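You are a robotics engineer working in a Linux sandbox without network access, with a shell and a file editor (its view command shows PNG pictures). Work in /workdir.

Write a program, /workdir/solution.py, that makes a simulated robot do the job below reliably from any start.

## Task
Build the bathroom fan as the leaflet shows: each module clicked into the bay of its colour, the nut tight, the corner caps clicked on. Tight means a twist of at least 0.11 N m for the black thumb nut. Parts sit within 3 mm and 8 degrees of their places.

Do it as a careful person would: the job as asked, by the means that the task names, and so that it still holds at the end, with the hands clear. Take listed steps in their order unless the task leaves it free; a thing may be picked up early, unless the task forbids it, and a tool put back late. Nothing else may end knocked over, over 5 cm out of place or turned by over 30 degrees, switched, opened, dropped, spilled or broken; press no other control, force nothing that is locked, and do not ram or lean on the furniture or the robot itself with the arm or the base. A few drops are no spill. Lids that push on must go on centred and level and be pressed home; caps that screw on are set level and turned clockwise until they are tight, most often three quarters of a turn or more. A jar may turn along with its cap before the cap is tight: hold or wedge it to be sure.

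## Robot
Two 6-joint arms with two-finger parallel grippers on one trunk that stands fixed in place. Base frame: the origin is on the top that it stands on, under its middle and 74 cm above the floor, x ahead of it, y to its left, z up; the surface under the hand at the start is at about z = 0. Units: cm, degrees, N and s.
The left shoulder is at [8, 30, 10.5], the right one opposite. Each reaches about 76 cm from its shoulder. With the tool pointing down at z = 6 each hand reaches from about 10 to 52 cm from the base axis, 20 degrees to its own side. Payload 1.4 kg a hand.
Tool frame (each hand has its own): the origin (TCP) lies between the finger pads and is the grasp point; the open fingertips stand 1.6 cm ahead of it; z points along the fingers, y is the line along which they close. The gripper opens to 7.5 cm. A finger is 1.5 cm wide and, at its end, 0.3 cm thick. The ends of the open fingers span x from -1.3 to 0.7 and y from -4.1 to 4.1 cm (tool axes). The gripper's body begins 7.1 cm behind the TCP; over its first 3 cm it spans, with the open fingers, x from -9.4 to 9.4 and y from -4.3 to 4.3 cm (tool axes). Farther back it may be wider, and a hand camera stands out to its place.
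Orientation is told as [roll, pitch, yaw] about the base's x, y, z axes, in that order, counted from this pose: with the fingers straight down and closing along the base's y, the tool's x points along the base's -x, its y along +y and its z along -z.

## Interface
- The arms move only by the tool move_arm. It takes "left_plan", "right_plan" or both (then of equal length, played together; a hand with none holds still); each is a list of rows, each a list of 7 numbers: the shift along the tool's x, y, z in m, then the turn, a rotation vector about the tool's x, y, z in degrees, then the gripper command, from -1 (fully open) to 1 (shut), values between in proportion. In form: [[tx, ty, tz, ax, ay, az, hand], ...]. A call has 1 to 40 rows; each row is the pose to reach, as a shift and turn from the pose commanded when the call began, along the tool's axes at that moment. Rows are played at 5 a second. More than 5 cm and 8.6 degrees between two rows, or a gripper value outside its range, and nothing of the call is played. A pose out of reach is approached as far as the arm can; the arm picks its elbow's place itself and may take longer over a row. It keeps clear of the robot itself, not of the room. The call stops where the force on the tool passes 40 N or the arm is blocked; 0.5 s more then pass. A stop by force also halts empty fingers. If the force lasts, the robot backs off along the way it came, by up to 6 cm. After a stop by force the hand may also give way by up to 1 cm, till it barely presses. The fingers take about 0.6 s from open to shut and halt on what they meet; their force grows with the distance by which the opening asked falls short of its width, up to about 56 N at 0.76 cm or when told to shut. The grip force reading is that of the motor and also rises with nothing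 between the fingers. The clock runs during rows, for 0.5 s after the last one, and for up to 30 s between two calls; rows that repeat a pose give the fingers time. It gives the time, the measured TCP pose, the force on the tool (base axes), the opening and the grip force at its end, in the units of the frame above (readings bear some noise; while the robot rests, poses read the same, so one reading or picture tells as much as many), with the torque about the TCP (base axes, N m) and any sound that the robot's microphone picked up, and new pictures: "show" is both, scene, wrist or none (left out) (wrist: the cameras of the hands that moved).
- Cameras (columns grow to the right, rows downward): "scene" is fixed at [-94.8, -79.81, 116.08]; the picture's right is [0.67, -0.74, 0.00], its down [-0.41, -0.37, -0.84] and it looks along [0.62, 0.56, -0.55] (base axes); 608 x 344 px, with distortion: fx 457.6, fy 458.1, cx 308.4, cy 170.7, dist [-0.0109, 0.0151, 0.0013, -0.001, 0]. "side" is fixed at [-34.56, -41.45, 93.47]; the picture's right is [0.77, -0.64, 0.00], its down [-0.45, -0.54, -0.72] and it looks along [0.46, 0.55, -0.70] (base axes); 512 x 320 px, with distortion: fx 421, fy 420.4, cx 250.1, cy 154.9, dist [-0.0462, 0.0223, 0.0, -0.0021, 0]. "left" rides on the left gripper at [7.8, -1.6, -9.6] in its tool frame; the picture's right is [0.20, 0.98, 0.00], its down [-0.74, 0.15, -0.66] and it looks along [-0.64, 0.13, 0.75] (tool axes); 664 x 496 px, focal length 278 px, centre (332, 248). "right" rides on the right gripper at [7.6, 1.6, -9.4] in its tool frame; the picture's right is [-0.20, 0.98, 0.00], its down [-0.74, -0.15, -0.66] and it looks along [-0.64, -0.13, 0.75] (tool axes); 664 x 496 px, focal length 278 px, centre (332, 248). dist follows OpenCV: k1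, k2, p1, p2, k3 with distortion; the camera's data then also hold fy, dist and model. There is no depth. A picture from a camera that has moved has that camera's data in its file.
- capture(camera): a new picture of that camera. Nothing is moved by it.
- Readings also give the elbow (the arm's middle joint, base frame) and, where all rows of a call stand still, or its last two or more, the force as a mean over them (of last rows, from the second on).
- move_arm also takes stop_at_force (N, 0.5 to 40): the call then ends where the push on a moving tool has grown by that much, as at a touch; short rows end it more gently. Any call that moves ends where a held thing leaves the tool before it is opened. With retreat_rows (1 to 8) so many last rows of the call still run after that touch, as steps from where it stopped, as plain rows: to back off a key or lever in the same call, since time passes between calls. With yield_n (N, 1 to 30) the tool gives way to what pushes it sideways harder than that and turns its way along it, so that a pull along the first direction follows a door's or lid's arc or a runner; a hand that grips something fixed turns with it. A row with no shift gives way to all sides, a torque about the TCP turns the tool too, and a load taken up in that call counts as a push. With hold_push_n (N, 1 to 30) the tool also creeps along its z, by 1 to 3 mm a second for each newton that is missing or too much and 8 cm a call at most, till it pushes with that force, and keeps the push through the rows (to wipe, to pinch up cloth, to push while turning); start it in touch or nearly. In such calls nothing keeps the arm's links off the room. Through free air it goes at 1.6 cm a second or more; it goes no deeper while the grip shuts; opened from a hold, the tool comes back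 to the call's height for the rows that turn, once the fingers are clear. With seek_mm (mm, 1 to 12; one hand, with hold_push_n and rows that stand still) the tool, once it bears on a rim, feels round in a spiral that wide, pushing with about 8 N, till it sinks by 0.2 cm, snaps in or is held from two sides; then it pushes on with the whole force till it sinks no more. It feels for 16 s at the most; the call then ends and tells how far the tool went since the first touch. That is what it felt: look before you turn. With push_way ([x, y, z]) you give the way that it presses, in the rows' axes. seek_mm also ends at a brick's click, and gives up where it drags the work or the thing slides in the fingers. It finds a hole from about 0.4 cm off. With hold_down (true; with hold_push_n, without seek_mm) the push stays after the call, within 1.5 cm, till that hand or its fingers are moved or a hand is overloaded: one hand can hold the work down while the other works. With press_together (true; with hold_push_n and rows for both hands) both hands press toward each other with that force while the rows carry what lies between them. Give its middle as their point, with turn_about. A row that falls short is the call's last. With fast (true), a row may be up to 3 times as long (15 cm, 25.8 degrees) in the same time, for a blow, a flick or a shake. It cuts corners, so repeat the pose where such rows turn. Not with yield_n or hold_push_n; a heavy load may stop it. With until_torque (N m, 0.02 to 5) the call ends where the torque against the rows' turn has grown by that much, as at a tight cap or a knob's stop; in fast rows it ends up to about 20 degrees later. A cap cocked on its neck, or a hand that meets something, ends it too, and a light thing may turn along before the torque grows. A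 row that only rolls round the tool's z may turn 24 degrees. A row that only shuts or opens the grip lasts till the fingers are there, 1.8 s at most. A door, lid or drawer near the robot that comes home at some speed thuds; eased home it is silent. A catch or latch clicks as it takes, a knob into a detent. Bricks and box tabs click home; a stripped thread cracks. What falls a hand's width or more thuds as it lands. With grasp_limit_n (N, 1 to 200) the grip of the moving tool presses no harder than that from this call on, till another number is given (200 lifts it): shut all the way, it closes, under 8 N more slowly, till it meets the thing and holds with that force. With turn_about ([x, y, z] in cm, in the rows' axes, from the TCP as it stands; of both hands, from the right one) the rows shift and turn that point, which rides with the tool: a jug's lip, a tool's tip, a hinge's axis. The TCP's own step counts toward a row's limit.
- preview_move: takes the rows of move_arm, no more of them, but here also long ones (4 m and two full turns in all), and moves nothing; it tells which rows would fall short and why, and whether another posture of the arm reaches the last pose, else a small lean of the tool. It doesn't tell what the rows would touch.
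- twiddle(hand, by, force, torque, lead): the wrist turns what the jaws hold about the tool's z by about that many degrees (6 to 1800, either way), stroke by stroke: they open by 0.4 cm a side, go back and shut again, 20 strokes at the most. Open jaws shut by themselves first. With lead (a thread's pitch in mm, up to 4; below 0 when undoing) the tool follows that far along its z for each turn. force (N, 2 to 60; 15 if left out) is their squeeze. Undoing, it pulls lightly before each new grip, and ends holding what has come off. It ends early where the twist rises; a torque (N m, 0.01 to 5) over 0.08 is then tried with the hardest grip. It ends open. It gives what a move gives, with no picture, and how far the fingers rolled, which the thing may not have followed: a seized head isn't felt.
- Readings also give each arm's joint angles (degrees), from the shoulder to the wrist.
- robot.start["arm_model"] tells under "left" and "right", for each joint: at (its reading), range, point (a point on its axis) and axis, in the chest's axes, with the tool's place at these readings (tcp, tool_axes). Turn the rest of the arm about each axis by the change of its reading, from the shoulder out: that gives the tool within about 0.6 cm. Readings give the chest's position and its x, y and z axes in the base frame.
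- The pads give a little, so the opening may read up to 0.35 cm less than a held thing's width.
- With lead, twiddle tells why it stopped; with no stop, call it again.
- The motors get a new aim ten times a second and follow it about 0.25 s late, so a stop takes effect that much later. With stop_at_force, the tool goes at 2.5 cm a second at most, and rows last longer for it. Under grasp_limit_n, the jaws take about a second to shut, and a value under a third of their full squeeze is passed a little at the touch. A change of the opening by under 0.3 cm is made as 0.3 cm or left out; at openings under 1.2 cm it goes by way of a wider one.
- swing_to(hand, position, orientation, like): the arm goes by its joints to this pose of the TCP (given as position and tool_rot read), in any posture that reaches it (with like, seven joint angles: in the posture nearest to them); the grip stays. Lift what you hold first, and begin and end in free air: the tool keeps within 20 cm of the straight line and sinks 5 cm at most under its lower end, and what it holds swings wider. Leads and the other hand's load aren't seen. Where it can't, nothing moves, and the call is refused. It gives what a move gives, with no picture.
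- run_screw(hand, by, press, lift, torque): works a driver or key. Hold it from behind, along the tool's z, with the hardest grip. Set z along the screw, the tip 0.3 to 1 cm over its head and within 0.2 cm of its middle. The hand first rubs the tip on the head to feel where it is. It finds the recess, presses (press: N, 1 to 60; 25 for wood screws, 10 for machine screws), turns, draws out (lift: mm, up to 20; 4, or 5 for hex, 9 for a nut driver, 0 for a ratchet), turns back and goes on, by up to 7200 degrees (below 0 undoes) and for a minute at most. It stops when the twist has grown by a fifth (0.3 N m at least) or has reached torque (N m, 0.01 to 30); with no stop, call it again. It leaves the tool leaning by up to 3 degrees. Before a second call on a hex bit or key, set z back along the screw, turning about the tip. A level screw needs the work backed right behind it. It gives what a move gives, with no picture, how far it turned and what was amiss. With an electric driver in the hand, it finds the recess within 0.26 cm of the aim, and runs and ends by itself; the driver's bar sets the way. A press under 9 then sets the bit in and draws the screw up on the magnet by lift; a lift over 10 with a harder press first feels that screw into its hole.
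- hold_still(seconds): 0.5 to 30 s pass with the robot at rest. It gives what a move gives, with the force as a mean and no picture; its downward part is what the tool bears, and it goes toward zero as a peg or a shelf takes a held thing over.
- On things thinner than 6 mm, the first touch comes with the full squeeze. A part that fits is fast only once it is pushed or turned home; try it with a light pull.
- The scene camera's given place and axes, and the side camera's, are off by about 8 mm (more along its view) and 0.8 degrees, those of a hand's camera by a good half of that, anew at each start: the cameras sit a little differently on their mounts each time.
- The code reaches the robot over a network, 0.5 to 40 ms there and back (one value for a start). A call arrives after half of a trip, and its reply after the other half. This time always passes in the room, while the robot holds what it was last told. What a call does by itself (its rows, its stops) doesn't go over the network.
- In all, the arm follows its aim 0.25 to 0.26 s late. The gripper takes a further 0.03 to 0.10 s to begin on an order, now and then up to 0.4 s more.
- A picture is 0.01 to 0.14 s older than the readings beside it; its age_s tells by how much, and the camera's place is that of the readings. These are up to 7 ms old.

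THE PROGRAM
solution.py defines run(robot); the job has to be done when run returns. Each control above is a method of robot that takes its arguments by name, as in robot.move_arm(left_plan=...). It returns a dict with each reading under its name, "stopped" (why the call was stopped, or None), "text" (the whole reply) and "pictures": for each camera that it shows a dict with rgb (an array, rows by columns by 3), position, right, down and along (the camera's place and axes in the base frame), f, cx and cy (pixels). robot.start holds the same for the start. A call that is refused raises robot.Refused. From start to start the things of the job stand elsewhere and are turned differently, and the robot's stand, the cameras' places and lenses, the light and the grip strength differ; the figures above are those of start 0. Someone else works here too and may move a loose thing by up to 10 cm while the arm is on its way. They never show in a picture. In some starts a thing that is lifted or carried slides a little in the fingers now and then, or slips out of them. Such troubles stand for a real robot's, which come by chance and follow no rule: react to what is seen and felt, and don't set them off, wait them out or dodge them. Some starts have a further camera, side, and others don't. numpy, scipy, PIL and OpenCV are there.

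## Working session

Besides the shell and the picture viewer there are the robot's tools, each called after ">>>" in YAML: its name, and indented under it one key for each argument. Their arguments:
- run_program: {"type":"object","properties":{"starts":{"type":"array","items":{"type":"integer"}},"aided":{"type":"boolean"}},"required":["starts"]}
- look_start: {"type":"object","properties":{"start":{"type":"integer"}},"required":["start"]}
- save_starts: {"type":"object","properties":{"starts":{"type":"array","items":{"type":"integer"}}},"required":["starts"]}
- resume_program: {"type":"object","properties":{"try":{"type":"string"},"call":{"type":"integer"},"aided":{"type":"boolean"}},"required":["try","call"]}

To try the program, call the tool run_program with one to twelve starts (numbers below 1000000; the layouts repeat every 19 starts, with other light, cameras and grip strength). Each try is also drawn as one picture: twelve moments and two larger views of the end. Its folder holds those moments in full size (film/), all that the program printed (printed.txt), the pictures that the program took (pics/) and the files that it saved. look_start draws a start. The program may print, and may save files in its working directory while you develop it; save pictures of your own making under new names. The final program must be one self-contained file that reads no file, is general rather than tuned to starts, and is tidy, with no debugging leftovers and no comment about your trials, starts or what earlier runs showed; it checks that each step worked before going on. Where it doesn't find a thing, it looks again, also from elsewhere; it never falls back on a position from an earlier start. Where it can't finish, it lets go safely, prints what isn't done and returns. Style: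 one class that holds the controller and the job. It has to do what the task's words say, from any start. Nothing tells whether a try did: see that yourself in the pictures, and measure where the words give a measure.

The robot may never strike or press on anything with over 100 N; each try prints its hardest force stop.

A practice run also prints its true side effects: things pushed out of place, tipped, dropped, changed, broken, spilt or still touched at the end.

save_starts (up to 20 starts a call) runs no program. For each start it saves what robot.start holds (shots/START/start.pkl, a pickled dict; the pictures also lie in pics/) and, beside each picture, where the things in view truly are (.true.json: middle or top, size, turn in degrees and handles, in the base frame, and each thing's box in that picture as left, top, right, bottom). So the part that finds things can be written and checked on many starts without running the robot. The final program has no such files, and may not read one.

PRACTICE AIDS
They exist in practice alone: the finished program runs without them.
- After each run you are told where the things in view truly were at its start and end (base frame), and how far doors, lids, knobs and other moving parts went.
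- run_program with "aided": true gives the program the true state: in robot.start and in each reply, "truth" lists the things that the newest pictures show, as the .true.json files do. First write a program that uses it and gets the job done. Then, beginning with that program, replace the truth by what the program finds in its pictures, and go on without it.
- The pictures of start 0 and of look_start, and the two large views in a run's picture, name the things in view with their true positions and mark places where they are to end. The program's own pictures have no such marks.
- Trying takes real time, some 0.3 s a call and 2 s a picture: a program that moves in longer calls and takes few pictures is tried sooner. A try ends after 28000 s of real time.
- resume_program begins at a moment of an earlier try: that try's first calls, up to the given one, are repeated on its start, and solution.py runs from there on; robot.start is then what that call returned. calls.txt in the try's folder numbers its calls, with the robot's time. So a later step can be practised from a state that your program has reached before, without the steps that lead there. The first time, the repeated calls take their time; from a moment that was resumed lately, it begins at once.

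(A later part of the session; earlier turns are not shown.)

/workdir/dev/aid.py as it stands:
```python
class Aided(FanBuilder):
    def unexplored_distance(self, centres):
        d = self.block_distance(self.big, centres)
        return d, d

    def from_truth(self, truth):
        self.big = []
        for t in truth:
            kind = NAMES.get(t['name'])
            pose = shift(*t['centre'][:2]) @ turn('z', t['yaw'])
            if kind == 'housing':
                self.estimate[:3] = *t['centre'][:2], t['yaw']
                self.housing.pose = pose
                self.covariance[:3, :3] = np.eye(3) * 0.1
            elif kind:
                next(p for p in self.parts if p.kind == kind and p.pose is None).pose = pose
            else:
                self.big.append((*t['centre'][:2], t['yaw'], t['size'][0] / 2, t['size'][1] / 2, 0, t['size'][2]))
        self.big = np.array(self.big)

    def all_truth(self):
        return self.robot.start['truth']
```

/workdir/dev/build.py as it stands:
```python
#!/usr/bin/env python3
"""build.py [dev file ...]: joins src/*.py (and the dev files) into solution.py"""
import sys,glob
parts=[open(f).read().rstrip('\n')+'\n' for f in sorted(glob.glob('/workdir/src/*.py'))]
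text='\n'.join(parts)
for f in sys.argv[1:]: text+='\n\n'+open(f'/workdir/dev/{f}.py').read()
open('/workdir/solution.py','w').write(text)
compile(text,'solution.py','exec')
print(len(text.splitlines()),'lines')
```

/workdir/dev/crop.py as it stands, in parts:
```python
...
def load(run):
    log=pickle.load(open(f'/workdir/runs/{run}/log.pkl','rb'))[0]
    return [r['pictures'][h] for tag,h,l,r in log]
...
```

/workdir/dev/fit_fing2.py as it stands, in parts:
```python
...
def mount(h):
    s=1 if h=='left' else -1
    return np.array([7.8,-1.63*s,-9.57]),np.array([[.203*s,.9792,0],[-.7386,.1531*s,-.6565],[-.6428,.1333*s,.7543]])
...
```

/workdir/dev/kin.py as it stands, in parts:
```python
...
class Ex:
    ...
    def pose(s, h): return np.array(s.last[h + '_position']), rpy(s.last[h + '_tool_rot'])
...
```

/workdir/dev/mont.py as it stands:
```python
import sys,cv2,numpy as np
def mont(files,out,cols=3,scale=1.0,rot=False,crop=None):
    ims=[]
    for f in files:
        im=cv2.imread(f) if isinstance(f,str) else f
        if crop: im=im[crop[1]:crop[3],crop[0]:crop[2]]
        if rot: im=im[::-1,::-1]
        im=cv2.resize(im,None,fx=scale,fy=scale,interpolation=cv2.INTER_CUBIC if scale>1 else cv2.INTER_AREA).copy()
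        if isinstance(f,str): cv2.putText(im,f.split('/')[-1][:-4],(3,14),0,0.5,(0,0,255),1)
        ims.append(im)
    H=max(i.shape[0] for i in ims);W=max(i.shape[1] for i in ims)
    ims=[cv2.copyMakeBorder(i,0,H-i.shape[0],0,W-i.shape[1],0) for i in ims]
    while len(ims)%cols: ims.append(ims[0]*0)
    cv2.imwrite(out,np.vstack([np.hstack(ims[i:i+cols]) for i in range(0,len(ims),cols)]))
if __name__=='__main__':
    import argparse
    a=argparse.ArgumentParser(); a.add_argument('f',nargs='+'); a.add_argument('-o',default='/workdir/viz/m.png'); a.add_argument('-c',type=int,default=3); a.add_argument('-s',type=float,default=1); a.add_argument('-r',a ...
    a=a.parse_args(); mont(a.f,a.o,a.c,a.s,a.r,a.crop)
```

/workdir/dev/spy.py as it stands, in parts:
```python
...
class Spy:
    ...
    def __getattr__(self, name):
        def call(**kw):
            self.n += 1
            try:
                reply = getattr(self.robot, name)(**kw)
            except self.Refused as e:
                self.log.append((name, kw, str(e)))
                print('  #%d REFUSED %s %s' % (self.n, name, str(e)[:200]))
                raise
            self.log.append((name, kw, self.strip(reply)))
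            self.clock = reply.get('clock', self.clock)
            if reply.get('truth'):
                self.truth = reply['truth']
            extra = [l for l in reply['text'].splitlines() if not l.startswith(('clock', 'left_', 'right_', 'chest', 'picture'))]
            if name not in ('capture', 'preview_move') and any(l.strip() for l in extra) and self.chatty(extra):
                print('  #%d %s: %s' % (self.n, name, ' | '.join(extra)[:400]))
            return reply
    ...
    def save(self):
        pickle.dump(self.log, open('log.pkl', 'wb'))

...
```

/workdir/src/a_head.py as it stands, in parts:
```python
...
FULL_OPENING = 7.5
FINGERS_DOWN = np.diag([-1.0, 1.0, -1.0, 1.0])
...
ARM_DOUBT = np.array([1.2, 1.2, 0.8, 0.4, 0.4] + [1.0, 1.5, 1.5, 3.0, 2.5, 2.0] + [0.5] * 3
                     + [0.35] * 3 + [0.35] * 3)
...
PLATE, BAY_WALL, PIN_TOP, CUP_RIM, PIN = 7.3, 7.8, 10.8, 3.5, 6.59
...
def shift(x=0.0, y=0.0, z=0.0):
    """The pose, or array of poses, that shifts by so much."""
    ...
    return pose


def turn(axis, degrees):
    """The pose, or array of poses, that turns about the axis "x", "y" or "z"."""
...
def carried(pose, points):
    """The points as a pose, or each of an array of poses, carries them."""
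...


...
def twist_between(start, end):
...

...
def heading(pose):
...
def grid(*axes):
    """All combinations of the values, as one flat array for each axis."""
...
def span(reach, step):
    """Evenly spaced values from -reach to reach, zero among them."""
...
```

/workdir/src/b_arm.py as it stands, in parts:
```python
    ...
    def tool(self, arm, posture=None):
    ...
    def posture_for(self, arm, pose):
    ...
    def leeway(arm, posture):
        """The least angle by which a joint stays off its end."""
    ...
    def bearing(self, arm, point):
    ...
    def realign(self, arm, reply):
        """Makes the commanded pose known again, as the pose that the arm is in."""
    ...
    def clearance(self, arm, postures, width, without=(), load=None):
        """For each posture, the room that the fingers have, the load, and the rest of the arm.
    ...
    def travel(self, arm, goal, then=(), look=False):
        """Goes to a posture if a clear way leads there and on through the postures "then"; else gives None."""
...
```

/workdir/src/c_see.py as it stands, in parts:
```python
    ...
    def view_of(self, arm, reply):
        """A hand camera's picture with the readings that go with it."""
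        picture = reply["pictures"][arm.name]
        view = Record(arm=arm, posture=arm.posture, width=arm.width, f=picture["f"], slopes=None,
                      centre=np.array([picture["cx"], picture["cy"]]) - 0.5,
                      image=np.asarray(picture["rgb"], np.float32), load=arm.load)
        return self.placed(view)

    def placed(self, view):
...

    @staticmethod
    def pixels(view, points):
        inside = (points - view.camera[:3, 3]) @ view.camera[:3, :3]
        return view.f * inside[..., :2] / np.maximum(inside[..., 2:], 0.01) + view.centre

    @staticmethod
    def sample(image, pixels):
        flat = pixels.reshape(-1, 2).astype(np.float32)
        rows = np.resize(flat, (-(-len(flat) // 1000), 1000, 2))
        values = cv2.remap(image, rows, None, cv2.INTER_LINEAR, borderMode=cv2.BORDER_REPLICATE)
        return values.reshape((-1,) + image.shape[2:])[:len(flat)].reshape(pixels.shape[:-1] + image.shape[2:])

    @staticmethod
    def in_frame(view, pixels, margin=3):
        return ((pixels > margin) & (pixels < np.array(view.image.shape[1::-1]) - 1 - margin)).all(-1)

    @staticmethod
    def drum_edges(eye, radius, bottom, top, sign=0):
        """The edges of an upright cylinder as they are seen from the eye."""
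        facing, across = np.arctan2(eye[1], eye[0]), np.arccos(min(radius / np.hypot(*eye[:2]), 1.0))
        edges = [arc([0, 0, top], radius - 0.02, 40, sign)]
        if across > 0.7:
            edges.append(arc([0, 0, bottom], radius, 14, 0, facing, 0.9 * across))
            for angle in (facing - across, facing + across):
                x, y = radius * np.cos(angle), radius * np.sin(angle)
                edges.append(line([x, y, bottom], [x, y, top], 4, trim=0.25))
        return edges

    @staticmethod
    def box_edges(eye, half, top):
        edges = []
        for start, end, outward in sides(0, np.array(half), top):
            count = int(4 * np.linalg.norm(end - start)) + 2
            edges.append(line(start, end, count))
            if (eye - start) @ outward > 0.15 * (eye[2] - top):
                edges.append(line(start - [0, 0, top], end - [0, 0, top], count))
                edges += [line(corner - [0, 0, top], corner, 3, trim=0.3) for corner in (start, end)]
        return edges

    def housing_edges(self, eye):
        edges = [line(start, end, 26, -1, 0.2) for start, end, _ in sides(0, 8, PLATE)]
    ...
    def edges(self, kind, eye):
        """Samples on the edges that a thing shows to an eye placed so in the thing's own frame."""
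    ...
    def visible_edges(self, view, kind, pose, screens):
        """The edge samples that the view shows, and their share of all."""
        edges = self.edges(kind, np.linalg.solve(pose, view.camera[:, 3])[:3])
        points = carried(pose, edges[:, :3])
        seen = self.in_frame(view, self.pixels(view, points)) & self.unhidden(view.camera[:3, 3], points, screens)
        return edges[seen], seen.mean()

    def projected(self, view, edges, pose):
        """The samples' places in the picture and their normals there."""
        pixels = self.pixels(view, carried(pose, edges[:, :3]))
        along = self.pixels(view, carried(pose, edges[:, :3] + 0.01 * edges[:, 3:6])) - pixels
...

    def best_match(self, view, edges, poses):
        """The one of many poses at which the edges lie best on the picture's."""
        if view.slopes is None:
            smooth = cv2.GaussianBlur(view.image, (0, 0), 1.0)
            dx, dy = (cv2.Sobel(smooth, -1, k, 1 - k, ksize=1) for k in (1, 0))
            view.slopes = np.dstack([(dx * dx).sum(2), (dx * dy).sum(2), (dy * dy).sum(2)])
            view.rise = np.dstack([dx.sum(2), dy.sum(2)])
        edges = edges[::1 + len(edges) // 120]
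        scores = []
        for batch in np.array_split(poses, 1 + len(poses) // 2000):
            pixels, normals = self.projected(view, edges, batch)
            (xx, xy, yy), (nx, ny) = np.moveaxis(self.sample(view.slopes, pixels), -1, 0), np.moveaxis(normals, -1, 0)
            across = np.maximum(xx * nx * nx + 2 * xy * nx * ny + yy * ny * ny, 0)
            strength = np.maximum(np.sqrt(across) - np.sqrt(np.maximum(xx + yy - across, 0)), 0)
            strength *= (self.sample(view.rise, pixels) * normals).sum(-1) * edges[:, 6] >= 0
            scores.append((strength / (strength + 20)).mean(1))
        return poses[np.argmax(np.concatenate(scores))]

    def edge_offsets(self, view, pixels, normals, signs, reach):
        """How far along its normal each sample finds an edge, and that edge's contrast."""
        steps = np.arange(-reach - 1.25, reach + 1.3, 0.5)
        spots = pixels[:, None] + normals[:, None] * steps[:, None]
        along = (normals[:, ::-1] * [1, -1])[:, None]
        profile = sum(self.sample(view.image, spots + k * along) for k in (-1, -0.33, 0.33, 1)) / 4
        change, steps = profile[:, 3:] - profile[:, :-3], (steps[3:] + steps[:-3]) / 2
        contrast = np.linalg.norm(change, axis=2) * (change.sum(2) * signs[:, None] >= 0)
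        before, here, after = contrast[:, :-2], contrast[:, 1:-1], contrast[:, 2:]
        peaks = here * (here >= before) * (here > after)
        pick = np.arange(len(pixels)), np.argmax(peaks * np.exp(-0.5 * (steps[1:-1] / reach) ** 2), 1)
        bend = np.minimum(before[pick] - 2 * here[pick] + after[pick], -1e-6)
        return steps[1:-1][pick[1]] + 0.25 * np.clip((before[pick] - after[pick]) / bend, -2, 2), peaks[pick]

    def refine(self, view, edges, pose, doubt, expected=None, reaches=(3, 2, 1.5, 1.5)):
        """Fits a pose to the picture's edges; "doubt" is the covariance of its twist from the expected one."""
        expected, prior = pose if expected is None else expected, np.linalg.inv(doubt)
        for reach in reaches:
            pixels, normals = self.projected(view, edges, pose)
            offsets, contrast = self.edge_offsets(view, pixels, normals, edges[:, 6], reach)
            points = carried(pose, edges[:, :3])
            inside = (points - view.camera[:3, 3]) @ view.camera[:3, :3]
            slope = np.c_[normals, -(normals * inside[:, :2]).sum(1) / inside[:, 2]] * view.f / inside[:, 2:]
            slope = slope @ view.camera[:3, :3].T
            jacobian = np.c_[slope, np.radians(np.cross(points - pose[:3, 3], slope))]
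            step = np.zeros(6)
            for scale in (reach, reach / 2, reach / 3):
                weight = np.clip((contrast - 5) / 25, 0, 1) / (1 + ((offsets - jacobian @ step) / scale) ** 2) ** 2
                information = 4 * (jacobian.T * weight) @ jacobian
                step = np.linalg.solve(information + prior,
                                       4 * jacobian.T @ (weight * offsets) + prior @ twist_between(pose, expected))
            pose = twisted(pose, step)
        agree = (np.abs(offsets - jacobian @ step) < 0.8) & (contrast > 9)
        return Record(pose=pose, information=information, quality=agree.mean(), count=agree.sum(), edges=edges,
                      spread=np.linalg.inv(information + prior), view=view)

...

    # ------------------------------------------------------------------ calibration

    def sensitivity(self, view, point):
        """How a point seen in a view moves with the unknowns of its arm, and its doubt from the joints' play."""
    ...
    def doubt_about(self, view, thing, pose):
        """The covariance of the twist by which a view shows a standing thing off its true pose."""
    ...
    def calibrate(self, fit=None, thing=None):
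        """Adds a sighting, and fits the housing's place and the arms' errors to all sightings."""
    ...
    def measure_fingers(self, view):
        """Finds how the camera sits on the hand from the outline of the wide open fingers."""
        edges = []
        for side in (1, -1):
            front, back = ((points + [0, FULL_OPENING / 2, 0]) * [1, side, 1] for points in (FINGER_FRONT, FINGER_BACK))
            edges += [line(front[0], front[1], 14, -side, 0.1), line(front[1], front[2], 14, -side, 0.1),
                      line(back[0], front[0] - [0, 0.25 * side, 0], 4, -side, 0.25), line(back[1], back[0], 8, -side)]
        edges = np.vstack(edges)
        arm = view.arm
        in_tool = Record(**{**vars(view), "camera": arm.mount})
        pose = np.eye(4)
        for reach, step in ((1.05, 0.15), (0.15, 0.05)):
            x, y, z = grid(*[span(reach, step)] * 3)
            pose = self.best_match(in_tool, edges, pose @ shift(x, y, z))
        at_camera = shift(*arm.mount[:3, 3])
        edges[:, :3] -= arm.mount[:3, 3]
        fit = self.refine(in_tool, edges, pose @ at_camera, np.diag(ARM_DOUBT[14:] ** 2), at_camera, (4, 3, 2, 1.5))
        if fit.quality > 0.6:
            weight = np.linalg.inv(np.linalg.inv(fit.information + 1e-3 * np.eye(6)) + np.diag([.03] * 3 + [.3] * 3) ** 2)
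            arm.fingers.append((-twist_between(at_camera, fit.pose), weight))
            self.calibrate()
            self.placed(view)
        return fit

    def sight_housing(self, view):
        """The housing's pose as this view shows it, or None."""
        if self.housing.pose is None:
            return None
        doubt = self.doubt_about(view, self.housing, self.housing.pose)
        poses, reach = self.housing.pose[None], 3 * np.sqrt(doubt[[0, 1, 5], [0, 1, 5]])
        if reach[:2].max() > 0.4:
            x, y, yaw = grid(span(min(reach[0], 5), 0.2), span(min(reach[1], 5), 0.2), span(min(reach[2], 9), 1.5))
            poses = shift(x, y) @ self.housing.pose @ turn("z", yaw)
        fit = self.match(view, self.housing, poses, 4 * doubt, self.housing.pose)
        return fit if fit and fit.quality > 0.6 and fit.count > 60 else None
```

```bash
cd /workdir; grep -v "joints allow" runs/006_start0/printed.txt | cut -c1-200
```

```text
travel True
4 off [-0.03 -0.14  0.42 -0.69  0.21  0.11] dq [ 0.13 -0.48 -0.49  0.57 -0.6  -0.02] F [0.9, 0.7, 1.1] tau [ 0.32 -0.25 -0.19  0.07  0.13 -0.04]
3 off [ 0.   -0.18  0.41 -0.69  0.21  0.11] dq [ 0.13 -0.4  -0.57  0.57 -0.6  -0.02] F [0.2, -0.7, 2.0] tau [-0.04 -0.52 -0.58 -0.05 -0.12  0.05]
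2.5 off [-0.04 -0.23  0.44 -0.69  0.21  0.11] dq [ 0.01 -0.42 -0.63  0.64 -0.6   0.1 ] F [0.5, -0.9, 1.8] tau [-0.04 -0.45 -0.61 -0.09 -0.06  0.02]
2 off [-0.07 -0.21  0.47 -0.61  0.28  0.11] dq [-0.01 -0.44 -0.66  0.8  -0.6   0.12] F [-0.4, 0.2, 1.8] tau [-0.02 -0.38 -0.16  0.22 -0.1   0.04]
1.5 off [-0.03 -0.25  0.43 -0.69  0.21  0.11] dq [ 0.   -0.4  -0.63  0.63 -0.6   0.11] F [-0.7, -0.2, 1.7] tau [-0.16 -0.39 -0.21  0.15 -0.18  0.05]
1 off [ 0.01 -0.28  0.85 -0.69  0.21  0.21] dq [ 0.04 -0.71 -1.29  1.6  -0.6   0.17] F [0.9, -2.1, 7.2] tau [-0.18 -1.98 -2.08 -0.19 -0.11  0.02]
0.5 off [-0.   -0.3   1.32 -0.77  0.15  0.11] dq [-0.01 -1.24 -1.81  2.55 -0.6   0.12] F [2.1, -1.6, 8.7] tau [ 0.2  -2.33 -2.43 -0.16  0.09 -0.  ]
0 off [-0.   -0.29  1.78 -0.84  0.09  0.21] dq [ 0.01 -1.83 -2.24  3.47 -0.6   0.2 ] F [1.6, -4.0, 13.2] tau [-0.35 -3.63 -3.84 -0.38 -0.29  0.05]
-0.5 off [-0.01 -0.3   2.25 -0.84  0.09  0.11] dq [-0.03 -2.33 -2.79  4.52 -0.6   0.14] F [0.9, -1.8, 15.8] tau [-0.09 -4.05 -3.55  0.29 -0.11  0.05]
-1 off [-0.03 -0.32  2.72 -0.84  0.09  0.11] dq [-0.08 -2.85 -3.32  5.57 -0.6   0.19] F [1.3, -2.7, 20.1] tau [-0.16 -5.21 -4.68  0.25 -0.16  0.06]
-1.5 off [-0.04 -0.3   3.18 -1.   -0.04  0.2 ] dq [-0.06 -3.61 -3.56  6.37 -0.6   0.26] F [1.4, -2.2, 23.3] tau [-0.06 -5.98 -5.18  0.45 -0.07  0.04]
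-2 off [-0.09 -0.25  3.62 -0.92  0.02  0.21] dq [-0.07 -4.2  -3.92  7.42 -0.6   0.28] F [0.2, -0.9, 24.8] tau [-0.07 -6.23 -4.88  0.9  -0.11  0.07]
-1 off [-0.01 -0.29  2.71 -1.   -0.04  0.2 ] dq [-0.   -3.05 -3.08  5.33 -0.6   0.21] F [0.1, -0.8, 20.8] tau [-0.1  -5.21 -4.08  0.78 -0.11  0.04]
0 off [-0.01 -0.31  1.79 -1.   -0.04  0.1 ] dq [-0.04 -2.   -2.08  3.28 -0.6   0.15] F [-0.3, -1.9, 12.1] tau [-0.36 -3.1  -2.67  0.25 -0.24  0.1 ]
1 off [-0.03 -0.27  0.83 -1.   -0.04  0.1 ] dq [-0.02 -1.12 -0.79  1.11 -0.6   0.13] F [-1.0, 1.6, 5.7] tau [ 0.05 -1.32 -0.49  0.63  0.04 -0.02]
2 off [-0.16 -0.07 -0.06 -0.53  0.34  0.11] dq [ 0.03 -0.22  0.4  -0.37 -0.6   0.08] F [-1.9, 0.8, -0.9] tau [-0.23  0.32  0.73  0.34 -0.2   0.08]
4 off [-0.23  0.08 -0.49  0.23  0.83  0.01] dq [ 0.03  0.58  0.6  -0.48 -0.5  -0.02] F [0.6, -0.7, -1.9] tau [ 0.06  0.37  0.02 -0.35 -0.03  0.05]
travel True
4 off [ 0.07 -0.18  0.43 -0.45 -0.24  0.29] dq [-0.05 -0.38 -0.63  0.51 -0.04  0.35] F [-0.7, 1.1, 1.2] tau [ 0.06 -0.22  0.14  0.32  0.02  0.01]
3 off [-0.03 -0.1   0.39 -0.45 -0.24  0.19] dq [-0.11 -0.65 -0.25  0.41 -0.04  0.31] F [0.2, 0.7, 1.1] tau [ 0.14 -0.18 -0.06  0.17  0.1  -0.05]
2.5 off [-0.05 -0.09  0.43 -0.45 -0.24  0.19] dq [-0.12 -0.75 -0.25  0.5  -0.04  0.33] F [-0.5, -0.6, 1.6] tau [-0.16 -0.4  -0.41 -0.03 -0.13  0.09]
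2 off [ 0.01 -0.18  0.39 -0.45 -0.24  0.19] dq [-0.14 -0.5  -0.42  0.42 -0.04  0.35] F [-0.2, -0.1, 1.6] tau [-0.06 -0.32 -0.28  0.09 -0.05  0.01]
1.5 off [-0.02 -0.16  0.67 -0.45 -0.24  0.19] dq [-0.17 -0.86 -0.73  1.09 -0.03  0.37] F [0.8, -0.5, 5.1] tau [ 0.11 -1.25 -1.38 -0.12  0.1   0.01]
1 off [-0.01 -0.13  1.14 -0.45 -0.24  0.29] dq [-0.11 -1.38 -1.35  2.23 -0.02  0.41] F [0.2, -0.6, 8.4] tau [-0.01 -1.95 -1.94  0.06  0.01  0.05]
0.5 off [-0.02 -0.14  1.62 -0.45 -0.24  0.29] dq [-0.14 -1.89 -2.    3.39 -0.02  0.44] F [1.2, -1.5, 12.3] tau [ 0.03 -3.   -3.26 -0.23  0.06  0.02]
0 off [-0.04 -0.15  2.08 -0.45 -0.24  0.19] dq [-0.19 -2.42 -2.59  4.51 -0.03  0.39] F [-0.2, -1.6, 16.7] tau [-0.28 -3.94 -3.89  0.07 -0.2   0.08]
-0.5 off [-0.04 -0.15  2.56 -0.45 -0.24  0.29] dq [-0.18 -2.99 -3.2   5.68 -0.01  0.48] F [-0.1, -2.8, 20.8] tau [-0.48 -4.99 -5.12 -0.11 -0.3   0.1 ]
-1 off [-0.08 -0.16  3.   -0.53 -0.3   0.19] dq [-0.26 -3.66 -3.59  6.65 -0.01  0.46] F [-1.9, -0.7, 23.6] tau [-0.49 -5.41 -4.77  0.59 -0.28  0.11]
-1.5 off [-0.12 -0.1   3.42 -0.53 -0.3   0.29] dq [-0.24 -4.37 -3.9   7.67  0.    0.54] F [-1.5, 0.2, 28.7] tau [-0.25 -6.57 -5.72  0.75 -0.12  0.07]
-2 off [-0.24  0.03  3.64 -0.37 -0.18  0.29] dq [-0.27 -4.95 -3.87  8.41  0.    0.57] F [-2.0, 1.2, 29.5] tau [-0.18 -6.63 -5.46  1.04 -0.05  0.06]
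-1 off [-0.08 -0.19  3.   -0.92 -0.62  0.19] dq [-0.3  -4.06 -3.15  6.11 -0.    0.5 ] F [-1.2, 1.5, 24.3] tau [ 0.04 -5.58 -4.63  0.76  0.06  0.03]
0 off [-0.07 -0.15  2.07 -0.92 -0.62  0.19] dq [-0.23 -2.99 -1.94  3.83 -0.01  0.44] F [-1.8, 0.5, 16.3] tau [-0.25 -3.77 -3.08  0.51 -0.18  0.1 ]
1 off [-0.03 -0.12  1.12 -0.92 -0.62  0.19] dq [-0.13 -1.94 -0.69  1.53 -0.03  0.34] F [-3.5, 1.9, 7.2] tau [-0.39 -1.44 -0.35  0.93 -0.2   0.09]
2 off [-0.08 -0.04  0.19 -0.68 -0.43  0.19] dq [-0.11 -0.94  0.55 -0.41 -0.04  0.31] F [-2.0, 3.2, -0.1] tau [ 0.12  0.3   1.28  0.88  0.06 -0.02]
4 off [-0.27  0.18 -0.55  0.64  0.64  0.09] dq [-0.13  0.59  0.71 -0.41 -0.06  0.24] F [-0.6, 0.0, -1.5] tau [-0.1   0.35  0.43  0.04 -0.1   0.04]
travel True
4 off [-0.13 -0.24  0.74 -0.28 -0.56 -0.38] dq [-0.42 -0.72 -0.51  0.63  0.19 -0.03] F [-0.1, 0.2, 1.8] tau [ 0.   -0.66 -0.38  0.06  0.01 -0.03]
3 off [-0.15 -0.24  0.76 -0.28 -0.56 -0.38] dq [-0.44 -0.81 -0.42  0.64  0.2  -0.01] F [-0.4, -0.6, 2.4] tau [-0.36 -0.99 -0.71 -0.11 -0.11 -0.02]
2.5 off [-0.11 -0.27  0.75 -0.28 -0.56 -0.38] dq [-0.43 -0.72 -0.54  0.66  0.19 -0.02] F [0.0, -0.8, 1.9] tau [-0.21 -0.8  -0.67 -0.17 -0.06  0.07]
2 off [-0.03 -0.18  0.78 -0.34 -0.64 -0.18] dq [-0.27 -0.86 -0.39  0.55  0.21  0.03] F [0.5, 0.2, 1.5] tau [ 0.22 -0.61 -0.47 -0.09  0.11 -0.02]
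1.5 off [-0.02 -0.21  1.08 -0.27 -0.57 -0.18] dq [-0.29 -0.92 -1.03  1.34  0.22  0.04] F [0.9, -1.2, 5.9] tau [-0.14 -2.41 -1.96 -0.43  0.02 -0.05]
1 off [-0.03 -0.23  1.55 -0.27 -0.57 -0.18] dq [-0.32 -1.22 -1.66  2.29  0.23  0.07] F [2.2, -1.8, 8.3] tau [ 0.11 -3.52 -3.06 -0.85  0.1  -0.01]
0.5 off [-0.03 -0.19  2.   -0.48 -0.78 -0.18] dq [-0.28 -1.87 -1.68  2.65  0.21  0.03] F [-0.6, -2.0, 8.9] tau [-0.78 -3.55 -2.59 -0.36 -0.28  0.11]
0 off [-0.05 -0.2   2.47 -0.62 -0.93 -0.18] dq [-0.31 -2.41 -1.92  3.23  0.22  0.06] F [-0.2, -1.7, 11.9] tau [-0.62 -4.84 -3.51 -0.55 -0.18  0.02]
-0.5 off [-0.05 -0.23  2.95 -0.69 -0.87 -0.21] dq [-0.3  -2.75 -2.54  4.19  0.12  0.05] F [0.3, -0.5, 14.0] tau [-0.02 -5.61 -3.89 -0.45  0.01  0.05]
-1 off [-0.07 -0.24  3.42 -0.82 -1.01 -0.21] dq [-0.33 -3.33 -2.74  4.77  0.13  0.08] F [-0.1, -0.9, 16.7] tau [-0.31 -6.73 -4.67 -0.58 -0.06  0.02]
-1.5 off [-0.07 -0.22  3.9  -1.03 -1.23 -0.21] dq [-0.31 -4.02 -2.76  5.18  0.12  0.06] F [-0.8, 1.3, 17.1] tau [ 0.18 -6.68 -4.12 -0.09  0.13 -0.03]
-2 off [-0.08 -0.23  4.36 -1.17 -1.37 -0.21] dq [-0.33 -4.61 -2.92  5.73  0.13  0.08] F [-2.1, 0.5, 19.7] tau [-0.47 -7.68 -4.7  -0.07 -0.07  0.01]
-1 off [-0.07 -0.2   3.43 -1.17 -1.37 -0.21] dq [-0.29 -3.81 -1.92  3.93  0.12  0.04] F [-3.1, 2.1, 14.5] tau [-0.22 -5.51 -2.79  0.46 -0.02  0.05]
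0 off [-0.06 -0.17  2.48 -1.17 -1.37 -0.21] dq [-0.25 -3.07 -0.79  2.07  0.1   0.01] F [-4.8, 4.2, 8.5] tau [-0.08 -3.01 -0.44  1.16  0.02  0.02]
1 off [-0.07 -0.18  1.54 -1.17 -1.37 -0.21] dq [-0.27 -2.38  0.37  0.21  0.11  0.02] F [-5.9, 4.0, 2.1] tau [-0.48 -0.39  1.51  1.52 -0.13  0.05]
2 off [-0.07 -0.14  0.59 -0.55 -0.72 -0.21] dq [-0.23 -1.04  0.38 -0.24  0.09 -0.01] F [-3.4, 2.6, 0.9] tau [-0.2  -0.08  1.02  0.95 -0.07  0.01]
4 off [-0.14  0.01 -0.23  0.21  0.08 -0.21] dq [-0.15  0.05  0.42 -0.28  0.07 -0.09] F [-2.4, 2.1, -1.5] tau [-0.06  0.78  1.32  0.77 -0.01 -0.01]
```

```bash
cd /workdir; sed -i "s/'chest', 'picture'))\]/'chest', 'picture', 'left joints allow', 'right joints allow'))]/" dev/spy.py
cat > src/d_find.py <<'E'
    # ------------------------------------------------------------------ choosing views

    def viewpoints(self, arm, point, distances):
        """Postures from which the hand's camera has a point in free view, and the tool's poses there."""
        yaw, tilt, lean, aim, far = grid(span(70, 35), np.arange(-10, 61, 10), span(18, 18), [20, 34], distances)
        ray = far[:, None] * np.stack([-np.sin(np.radians(aim)), 0 * aim, np.cos(np.radians(aim))], 1)
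        poses = (shift(*point) @ turn("z", self.bearing(arm, point) + yaw) @ turn("y", -tilt) @ turn("x", lean)
                 @ FINGERS_DOWN @ shift(*-(arm.mount[:3, 3] + ray).T))
        postures = self.posture_for(arm, poses)
        return self.clear_of_all(arm, postures[self.leeway(arm, postures) > 5])

    def clear_of_all(self, arm, postures):
        if not len(postures):
            return postures
        room = self.clearance(arm, postures, FULL_OPENING, [arm.load.part] if arm.load else [], arm.load)
        return postures[room.all > 1.5 + self.vagueness(arm)]

    def vagueness(self, arm):
        """How far the hand may be from where it is believed to be."""
        view = self.placed(Record(arm=arm, posture=arm.posture))
        slope = self.sensitivity(view, view.tool[:3, 3])[0][:3]
        slope[:, -6:] *= 1
        return float(np.sqrt(np.trace(slope @ self.covariance @ slope.T)))

    def view_from(self, arm, postures):
        """Goes to the first of the postures that can be reached and takes a picture; None if there is none."""
        for posture in postures[:8]:
            reply = self.travel(arm, posture, look=True)
            if reply is not None:
                return self.view_of(arm, reply)
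        return None

    def learn_arm(self, arm, count=6):
        """Views the housing from the postures that tell the most about the arm's errors."""
        for _ in range(count):
            centre = self.housing.pose[:3, 3] + [0, 0, PLATE]
            postures = self.viewpoints(arm, centre, [17, 22, 28])
            postures = postures[::1 + len(postures) // 150]
            worth = []
            for posture in postures:
                view = self.placed(Record(arm=arm, posture=posture))
                doubt = self.doubt_about(view, self.housing, self.housing.pose)
                gain = np.linalg.slogdet(doubt)[1] - np.linalg.slogdet(self.sensitivity(view, centre)[1])[1]
                worth.append(gain - np.abs(posture - arm.posture).max() / 100)
            view = self.view_from(arm, postures[np.argsort(worth)[::-1]])
            if view is None:
                break
            if len(arm.fingers) < 3:
                self.measure_fingers(view)
            fit = self.sight_housing(view)
            if fit:
                self.calibrate(fit, self.housing)
E
cat >> dev/aid.py <<'E'

    def view_of(self, arm, reply):
        view = super().view_of(arm, reply)
        view.n = self.robot.n
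        return view

    def measure_fingers(self, view):
        fit = super().measure_fingers(view)
        print('#%d fingers q %.2f' % (view.n, fit.quality), view.arm.fingers[-1][0] if view.arm.fingers else None)
        self.draw(fit, 'fing', camera=view.arm.mount)
        return fit

    def match(self, view, thing, poses, doubt, expected=None):
        t0 = time.process_time()
        fit = super().match(view, thing, poses, doubt, expected)
        if fit:
            print('#%d t=%.0f %s q %.2f n %d share %.2f' % (view.n, self.robot.clock, thing.kind, fit.quality, fit.count, fit.share), 'pose', fit.pose[:3, 3], '%.1f' % heading(fit.pose),
                  'off', twist_between(poses[len(poses) // 2] if expected is None else expected, fit.pose), 'sd', np.sqrt(np.diag(fit.spread)), '%.2fs' % (time.process_time() - t0))
            self.draw(fit, thing.kind)
        else:
            print('#%d %s not in view' % (view.n, thing.kind))
        return fit

    def draw(self, fit, tag, camera=None):
        view = fit.view if camera is None else Record(**{**vars(fit.view), 'camera': camera})
        px = self.pixels(view, carried(fit.pose, fit.edges[:, :3]))
        lo = np.maximum(px.min(0) - 25, 0).astype(int); hi = np.minimum(px.max(0) + 25, view.image.shape[1::-1]).astype(int)
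        k = max(1, min(6, int(600 / (hi - lo).max())))
        im = cv2.resize(view.image[lo[1]:hi[1], lo[0]:hi[0], ::-1].astype(np.uint8), None, fx=k, fy=k, interpolation=cv2.INTER_CUBIC)
        for p in (px - lo + 0.5) * k - 0.5:
            cv2.circle(im, tuple(np.round(p * 8).astype(int)), 8, (0, 0, 255), -1, cv2.LINE_AA, 3)
        cv2.imwrite('f%03d_%s.jpg' % (view.n, tag), im[::-1, ::-1], [cv2.IMWRITE_JPEG_QUALITY, 90])
E
cat > dev/main.py <<'E'
def run(robot):
    spy = Spy(robot)
    try:
        main(Aided(spy), spy)
    except Exception:
        traceback.print_exc(file=__import__('sys').stdout)
    spy.save()
E
cat > dev/ex6.py <<'E'
def main(b, spy):
    b.from_truth(b.all_truth())
    arm = b.arms[0]
    b.realign(arm, spy.start)
    for k in range(10):
        b.learn_arm(arm, 1)
        print('est', b.estimate[:3], b.estimate[arm.unknowns], 'vague %.2f' % b.vagueness(arm))
    print('sd', np.sqrt(np.diag(b.covariance))[:23])
E
python3 dev/build.py spy aid main ex6
```

```text
1026 lines
```

>>> run_program:
  starts: [0]
  aided: true

```text
start 0: the program ran to its end; ended at 23 s after 21 calls; force stops 0; side effects: none; picture: runs/007_start0/film.png
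truly, at the start (base frame, cm): fan motor middle [15.5, 42.9, 3.6], turned 175.0 degrees; grey impeller middle [20.5, 63.3, 1.2], turned 104.0 degrees; fan grille middle [32.7, 47.2, 1.9], turned -83.0 degrees; green timer module middle [18.1, -9.2, 0.9], turned -92.0 degrees; orange terminal block middle [30.6, 6.7, 0.9], turned 16.0 degrees; black capacitor middle [11.6, 6.5, 0.9], turned -110.0 degrees; blue damp sensor middle [29.2, -12.7, 0.9], turned -71.0 degrees; black thumb nut middle [7.8, 16.1, 0.7], turned 176.0 degrees; grey corner cap middle [18.1, 6.4, 0.7], turned -106.0 degrees; grey corner cap middle [26.0, 1.7, 0.7], turned 71.0 degrees; grey corner cap middle [30.5, 2.7, 0.7], turned -82.0 degrees; grey corner cap middle [28.5, 11.9, 0.7], turned 161.0 degrees; fan carton middle [52.0, -27.0, 8.5], turned -99.0 degrees; fan housing middle [26.5, 25.0, 5.9], turned -90.0 degrees; leaflet middle [57.6, 18.7, 13.3], turned -103.0 degrees
truly, at the end (base frame, cm): fan motor middle [15.5, 42.9, 3.6], turned 175.0 degrees; grey impeller middle [20.5, 63.3, 1.2], turned 104.0 degrees; fan grille middle [32.7, 47.2, 1.9], turned -83.0 degrees; green timer module middle [18.1, -9.2, 0.9], turned -92.0 degrees; orange terminal block middle [30.6, 6.7, 0.9], turned 16.0 degrees; black capacitor middle [11.6, 6.5, 0.9], turned -110.0 degrees; blue damp sensor middle [29.2, -12.7, 0.9], turned -71.0 degrees; black thumb nut middle [7.8, 16.1, 0.7], turned 176.0 degrees; grey corner cap middle [18.1, 6.4, 0.7], turned -106.0 degrees; grey corner cap middle [26.0, 1.7, 0.7], turned 71.0 degrees; grey corner cap middle [30.5, 2.7, 0.7], turned -82.0 degrees; grey corner cap middle [28.5, 11.9, 0.7], turned 161.0 degrees; fan housing middle [26.5, 25.0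, 5.9], turned -90.0 degrees; fan carton middle [52.0, -27.0, 8.5], turned -99.0 degrees; leaflet middle [57.6, 18.7, 13.3], turned -103.0 degrees
0.17 0.12] 0.99s
est [ 26.5  25.  -90. ] [ 0.    0.    0.    0.    0.    0.    0.    0.    0.    0.    0.    0.    0.    0.    0.67 -0.13 -0.12 -0.26 -0.25  0.14] vague 2.56
#9 t=11 housing q 0.39 n 123 share 0.90 pose [27.26 25.77 -0.18] -86.6 off [ 0.76  0.77 -0.18  2.56 -0.7   3.41] sd [0.03 0.02 0.02 0.13 0.16 0.1 ] 1.06s
est [ 26.5  25.  -90. ] [ 0.    0.    0.    0.    0.    0.    0.    0.    0.    0.    0.    0.    0.    0.    0.67 -0.13 -0.12 -0.26 -0.25  0.14] vague 2.56
#11 t=13 housing q 0.36 n 114 share 0.90 pose [27.23 25.73 -0.15] -86.9 off [ 0.73  0.73 -0.15  1.97 -0.69  3.08] sd [0.03 0.02 0.02 0.16 0.16 0.13] 0.93s
est [ 26.5  25.  -90. ] [ 0.    0.    0.    0.    0.    0.    0.    0.    0.    0.    0.    0.    0.    0.    0.67 -0.13 -0.12 -0.26 -0.25  0.14] vague 2.56
#13 t=15 housing q 0.37 n 116 share 0.90 pose [27.28 25.74 -0.16] -86.9 off [ 0.78  0.74 -0.16  2.6  -0.87  3.12] sd [0.03 0.03 0.03 0.16 0.15 0.12] 0.93s
est [ 26.5  25.  -90. ] [ 0.    0.    0.    0.    0.    0.    0.    0.    0.    0.    0.    0.    0.    0.    0.67 -0.13 -0.12 -0.26 -0.25  0.14] vague 2.56
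#15 t=17 housing q 0.37 n 117 share 0.90 pose [27.31 25.8  -0.21] -86.8 off [ 0.81  0.8  -0.21  2.73 -0.87  3.23] sd [0.03 0.02 0.02 0.16 0.15 0.11] 0.79s
est [ 26.5  25.  -90. ] [ 0.    0.    0.    0.    0.    0.    0.    0.    0.    0.    0.    0.    0.    0.    0.67 -0.13 -0.12 -0.26 -0.25  0.14] vague 2.56
#17 t=19 housing q 0.37 n 117 share 0.90 pose [27.29 25.79 -0.19] -86.7 off [ 0.79  0.79 -0.19  2.68 -0.81  3.32] sd [0.03 0.02 0.02 0.14 0.15 0.1 ] 0.98s
est [ 26.5  25.  -90. ] [ 0.    0.    0.    0.    0.    0.    0.    0.    0.    0.    0.    0.    0.    0.    0.67 -0.13 -0.12 -0.26 -0.25  0.14] vague 2.56
#19 t=21 housing q 0.37 n 115 share 0.90 pose [27.27 25.73 -0.15] -86.9 off [ 0.77  0.73 -0.15  1.98 -0.88  3.1 ] sd [0.03 0.03 0.03 0.18 0.17 0.15] 1.05s
est [ 26.5  25.  -90. ] [ 0.    0.    0.    0.    0.    0.    0.    0.    0.    0.    0.    0.    0.    0.    0.67 -0.13 -0.12 -0.26 -0.25  0.14] vague 2.56
#21 t=23 housing q 0.38 n 120 share 0.90 pose [27.28 25.79 -0.21] -86.5 off [ 0.78  0.79 -0.21  2.64 -0.64  3.47] sd [0.03 0.02 0.02 0.14 0.16 0.1 ] 0.98s
est [ 26.5  25.  -90. ] [ 0.    0.    0.    0.    0.    0.    0.    0.    0.    0.    0.    0.    0.    0.    0.67 -0.13 -0.12 -0.26 -0.25  0.14] vague 2.56
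sd [31.62 31.62 31.62  1.2   1.2   0.8   0.4   0.4   1.    1.5   1.5   3.    2.5   2.    0.5   0.5   0.5   0.03  0.07  0.03  0.21  0.21  0.26]
```

```bash
cd /workdir; head -8 runs/007_start0/printed.txt | cut -c1-220; python3 dev/mont.py runs/007_start0/f003_fing.jpg runs/007_start0/f003_housing.jpg runs/007_start0/pics/003_left.png -c 2
```

```text
#3 fingers q 0.97 [ 0.68 -0.11 -0.12 -0.35 -0.4   0.26]
#3 t=4 housing q 0.37 n 117 share 0.90 pose [27.29 25.74 -0.18] -86.8 off [ 0.79  0.74 -0.18  2.34 -0.76  3.23] sd [0.03 0.03 0.03 0.18 0.17 0.14] 0.97s
est [ 26.5  25.  -90. ] [ 0.    0.    0.    0.    0.    0.    0.    0.    0.    0.    0.    0.    0.    0.    0.66 -0.13 -0.12 -0.22 -0.19  0.11] vague 2.56
#5 fingers q 0.99 [ 0.68 -0.11 -0.12 -0.35 -0.41  0.25]
#5 t=6 housing q 0.39 n 124 share 0.90 pose [27.27 25.79 -0.21] -86.6 off [ 0.77  0.79 -0.21  2.66 -0.69  3.42] sd [0.03 0.03 0.03 0.15 0.17 0.11] 1.00s
est [ 26.5  25.  -90. ] [ 0.    0.    0.    0.    0.    0.    0.    0.    0.    0.    0.    0.    0.    0.    0.66 -0.13 -0.12 -0.25 -0.23  0.12] vague 2.56
#7 fingers q 0.97 [ 0.68 -0.11 -0.12 -0.36 -0.4   0.25]
#7 t=9 housing q 0.39 n 123 share 0.90 pose [27.26 25.76 -0.19] -86.7 off [ 0.76  0.76 -0.19  2.44 -0.72  3.27] sd [0.03 0.02 0.02 0.16 0.17 0.12] 0.99s
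```

View /workdir/viz/m.png

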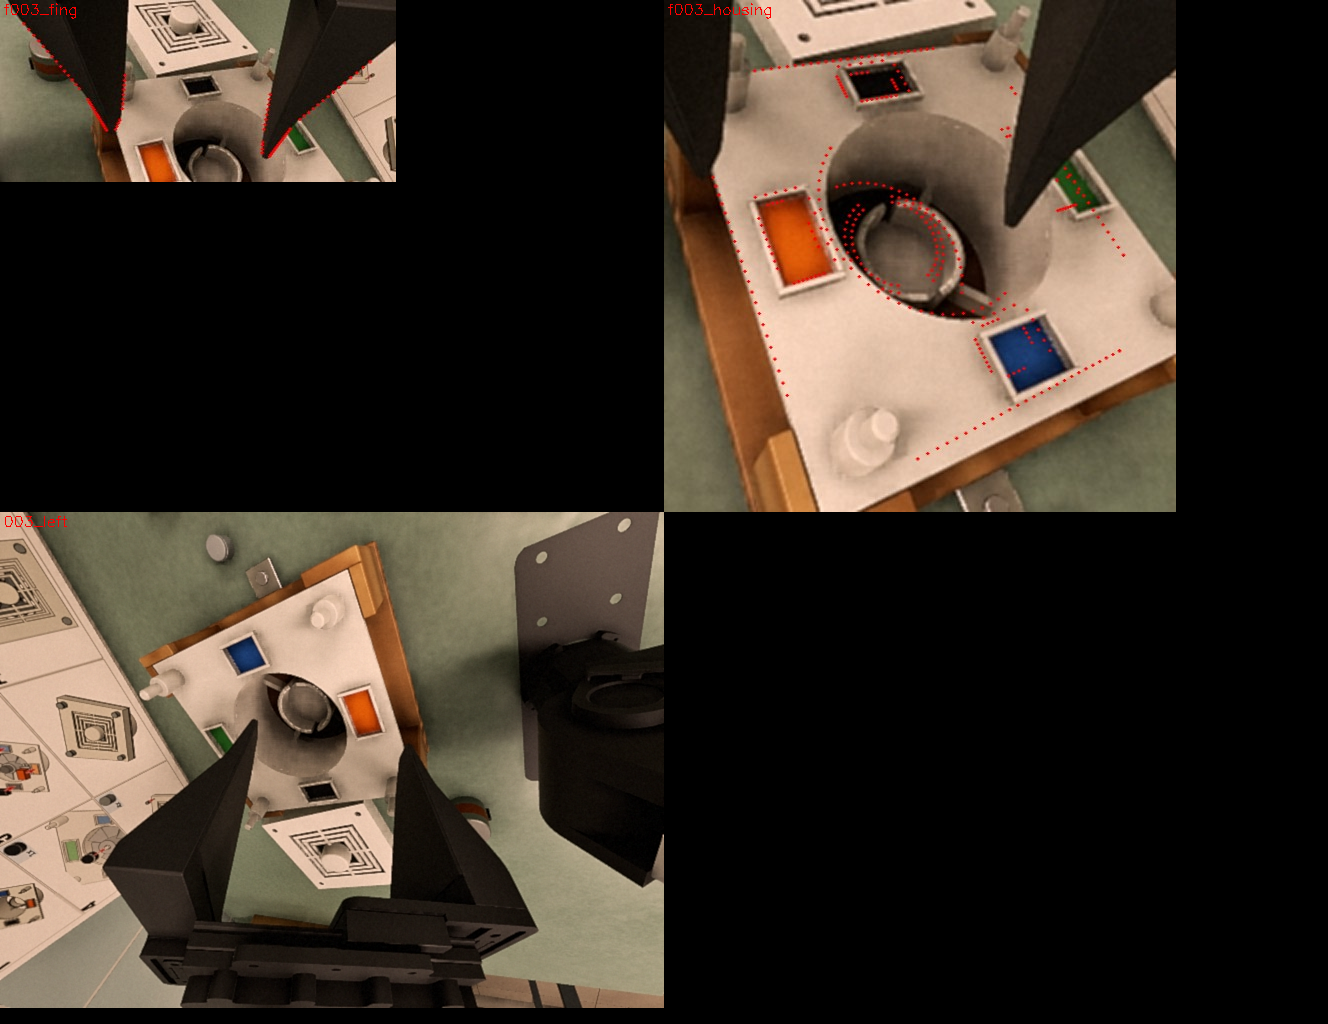

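```bash
cd /workdir; python3 - <<'E'
import re
p='/workdir/src/c_see.py'
s=open(p).read()
a=s.index('    def best_match(self'); b=s.index('    def edge_offsets(self')
s=s[:a]+'''    @staticmethod
    def pixel_slopes(view, edges, pose, normals):
        """How far each sample moves along its normal for a twist of the pose."""
        points = carried(pose, edges[:, :3])
        inside = (points - view.camera[:3, 3]) @ view.camera[:3, :3]
        slope = np.c_[normals, -(normals * inside[:, :2]).sum(1) / inside[:, 2]] * view.f / inside[:, 2:]
        slope = slope @ view.camera[:3, :3].T
        return np.c_[slope, np.radians(np.cross(points - pose[:3, 3], slope))]

    @staticmethod
    def edge_maps(image, slack):
        """The strength of edges within so many pixels: rising in 16 directions, then either way in 8."""
        smooth = cv2.GaussianBlur(image, (0, 0), 0.9)
        dx, dy = (cv2.Sobel(smooth, -1, k, 1 - k, ksize=1) for k in (1, 0))
        slopes = [dx * float(np.cos(angle)) + dy * float(np.sin(angle)) for angle in np.arange(8) * np.pi / 8]
        sizes = np.sqrt([cv2.transform(slope * slope, np.ones((1, 3))) for slope in slopes])
        strength = np.maximum(sizes - np.roll(sizes, 4, 0), 0)
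        strength /= strength + 20
        rising = np.array([cv2.transform(slope, np.ones((1, 3))) >= 0 for slope in slopes])
        disc = cv2.getStructuringElement(cv2.MORPH_ELLIPSE, (2 * slack + 1,) * 2)
        return np.array([cv2.blur(cv2.dilate(layer, disc), (slack | 1, slack | 1))
                         for layer in (*(strength * rising), *(strength * ~rising), *strength)])

    def best_match(self, view, edges, poses, slack):
        """The one of many poses at which the edges lie best on the picture's."""
        pixels, normals = self.projected(view, edges, poses)
        pixels = np.clip(pixels.round().astype(int), 0, np.array(view.image.shape[1::-1]) - 1)
        low, high = np.maximum(pixels.min((0, 1)) - 4, 0), pixels.max((0, 1)) + 5
        maps = self.edge_maps(view.image[low[1]:high[1], low[0]:high[0]], slack)
        way = np.round(np.arctan2(normals[..., 1], normals[..., 0]) * 8 / np.pi).astype(int) + 8 * (edges[:, 6] < 0)
        layer = np.where(edges[:, 6] == 0, 16 + way % 8, way % 16)
        return poses[np.argmax(maps[layer, pixels[..., 1] - low[1], pixels[..., 0] - low[0]].mean(1))]

    def search(self, view, edges, pose, doubt):
        """Looks for the edges, from coarse to fine, in all directions in which the pose is in doubt."""
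        edges = edges[::1 + len(edges) // 120]
        slopes, root = self.pixel_slopes(view, edges, pose, self.projected(view, edges, pose)[1]), np.linalg.cholesky(doubt)
        _, sizes, axes = np.linalg.svd(slopes @ root / len(edges) ** 0.5, full_matrices=False)
        reach = 2.8 * sizes
        while reach.max() > 1.6:
            step = next(step for step in 1.2 ** np.arange(1, 40) if np.prod(2 * (reach / step).round() + 1) < 6000)
            counts = (reach / step).round()
            offsets = np.stack(grid(*[np.arange(-count, count + 1) for count in counts]), 1) * step / (sizes + 1e-9)
            twists = offsets[np.linalg.norm(offsets, axis=1) < 4.2] @ axes @ root.T
            poses = shift(*(pose[:3, 3] + twists[:, :3]).T)
            poses[:, :3, :3] = Rotation.from_rotvec(twists[:, 3:], degrees=True).as_matrix() @ pose[:3, :3]
            pose, reach = self.best_match(view, edges, poses, int(0.75 * step)), np.minimum(reach, 1.1 * step)
        return pose

'''+s[b:]
s=s.replace('''            points = carried(pose, edges[:, :3])
            inside = (points - view.camera[:3, 3]) @ view.camera[:3, :3]
            slope = np.c_[normals, -(normals * inside[:, :2]).sum(1) / inside[:, 2]] * view.f / inside[:, 2:]
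            slope = slope @ view.camera[:3, :3].T
            jacobian = np.c_[slope, np.radians(np.cross(points - pose[:3, 3], slope))]
            step = np.zeros(6)
''','''            jacobian, step = self.pixel_slopes(view, edges, pose, normals), np.zeros(6)
''')
s=s.replace('''    def refine(self, view, edges, pose, doubt, expected=None, reaches=(3, 2, 1.5, 1.5)):''','''    def refine(self, view, edges, pose, expected, doubt, reaches):''')
s=s.replace('''        expected, prior = pose if expected is None else expected, np.linalg.inv(doubt)
''','''        prior = np.linalg.inv(doubt)
''')
a=s.index('    def match(self'); b=s.index('    # ------------------------------------------------------------------ calibration')
s=s[:a]+'''    def match(self, view, thing, expected, doubt):
        """The best fit of a thing's shape near its expected pose; None if too little of it is in view."""
        screens, pose = self.screens(view, thing), expected
        for reaches in (None, (3, 2), (1.5, 1.5)):
            edges, share = self.visible_edges(view, thing.kind, pose, screens)
            if len(edges) < 14:
                return None
            if reaches is None:
                pose = self.search(view, edges, pose, doubt)
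            else:
                fit = self.refine(view, edges, pose, expected, doubt, reaches)
                pose, fit.share = fit.pose, share
        return fit

'''+s[b:]
a=s.index('        pose = np.eye(4)\n        for reach, step in'); b=s.index('        if fit.quality > 0.6:\n            weight')
s=s[:a]+'''        at_camera, doubt = shift(*arm.mount[:3, 3]), np.diag(ARM_DOUBT[14:] ** 2)
        edges[:, :3] -= arm.mount[:3, 3]
        fit = self.refine(in_tool, edges, self.search(in_tool, edges, at_camera, 2 * doubt), at_camera, doubt, (3, 2, 1.5))
'''+s[b:]
a=s.index('        doubt = self.doubt_about(view, self.housing, self.housing.pose)\n        poses'); b=s.index('        return fit if fit and fit.quality > 0.6')
s=s[:a]+'''        fit = self.match(view, self.housing, self.housing.pose,
                         2 * self.doubt_about(view, self.housing, self.housing.pose))
'''+s[b:]
s=s.replace(' slopes=None,','')
open(p,'w').write(s)
p='/workdir/dev/aid.py'
s=open(p).read()
s=s.replace('def match(self, view, thing, poses, doubt, expected=None):','def match(self, view, thing, expected, doubt):').replace('super().match(view, thing, poses, doubt, expected)','super().match(view, thing, expected, doubt)').replace('poses[len(poses) // 2] if expected is None else expected','expected')
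open(p,'w').write(s)
E
cat > dev/main.py <<'E'
def run(robot):
    import contextlib, sys
    spy = Spy(robot)
    with open('dev.txt', 'w') as f, contextlib.redirect_stdout(f):
        try:
            main(Aided(spy), spy)
        except Exception:
            traceback.print_exc(file=sys.stdout)
    spy.save()
    print(''.join(open('dev.txt').readlines()[-2:])[-300:])
E
python3 dev/build.py spy aid main ex6
```

```text
1044 lines
```

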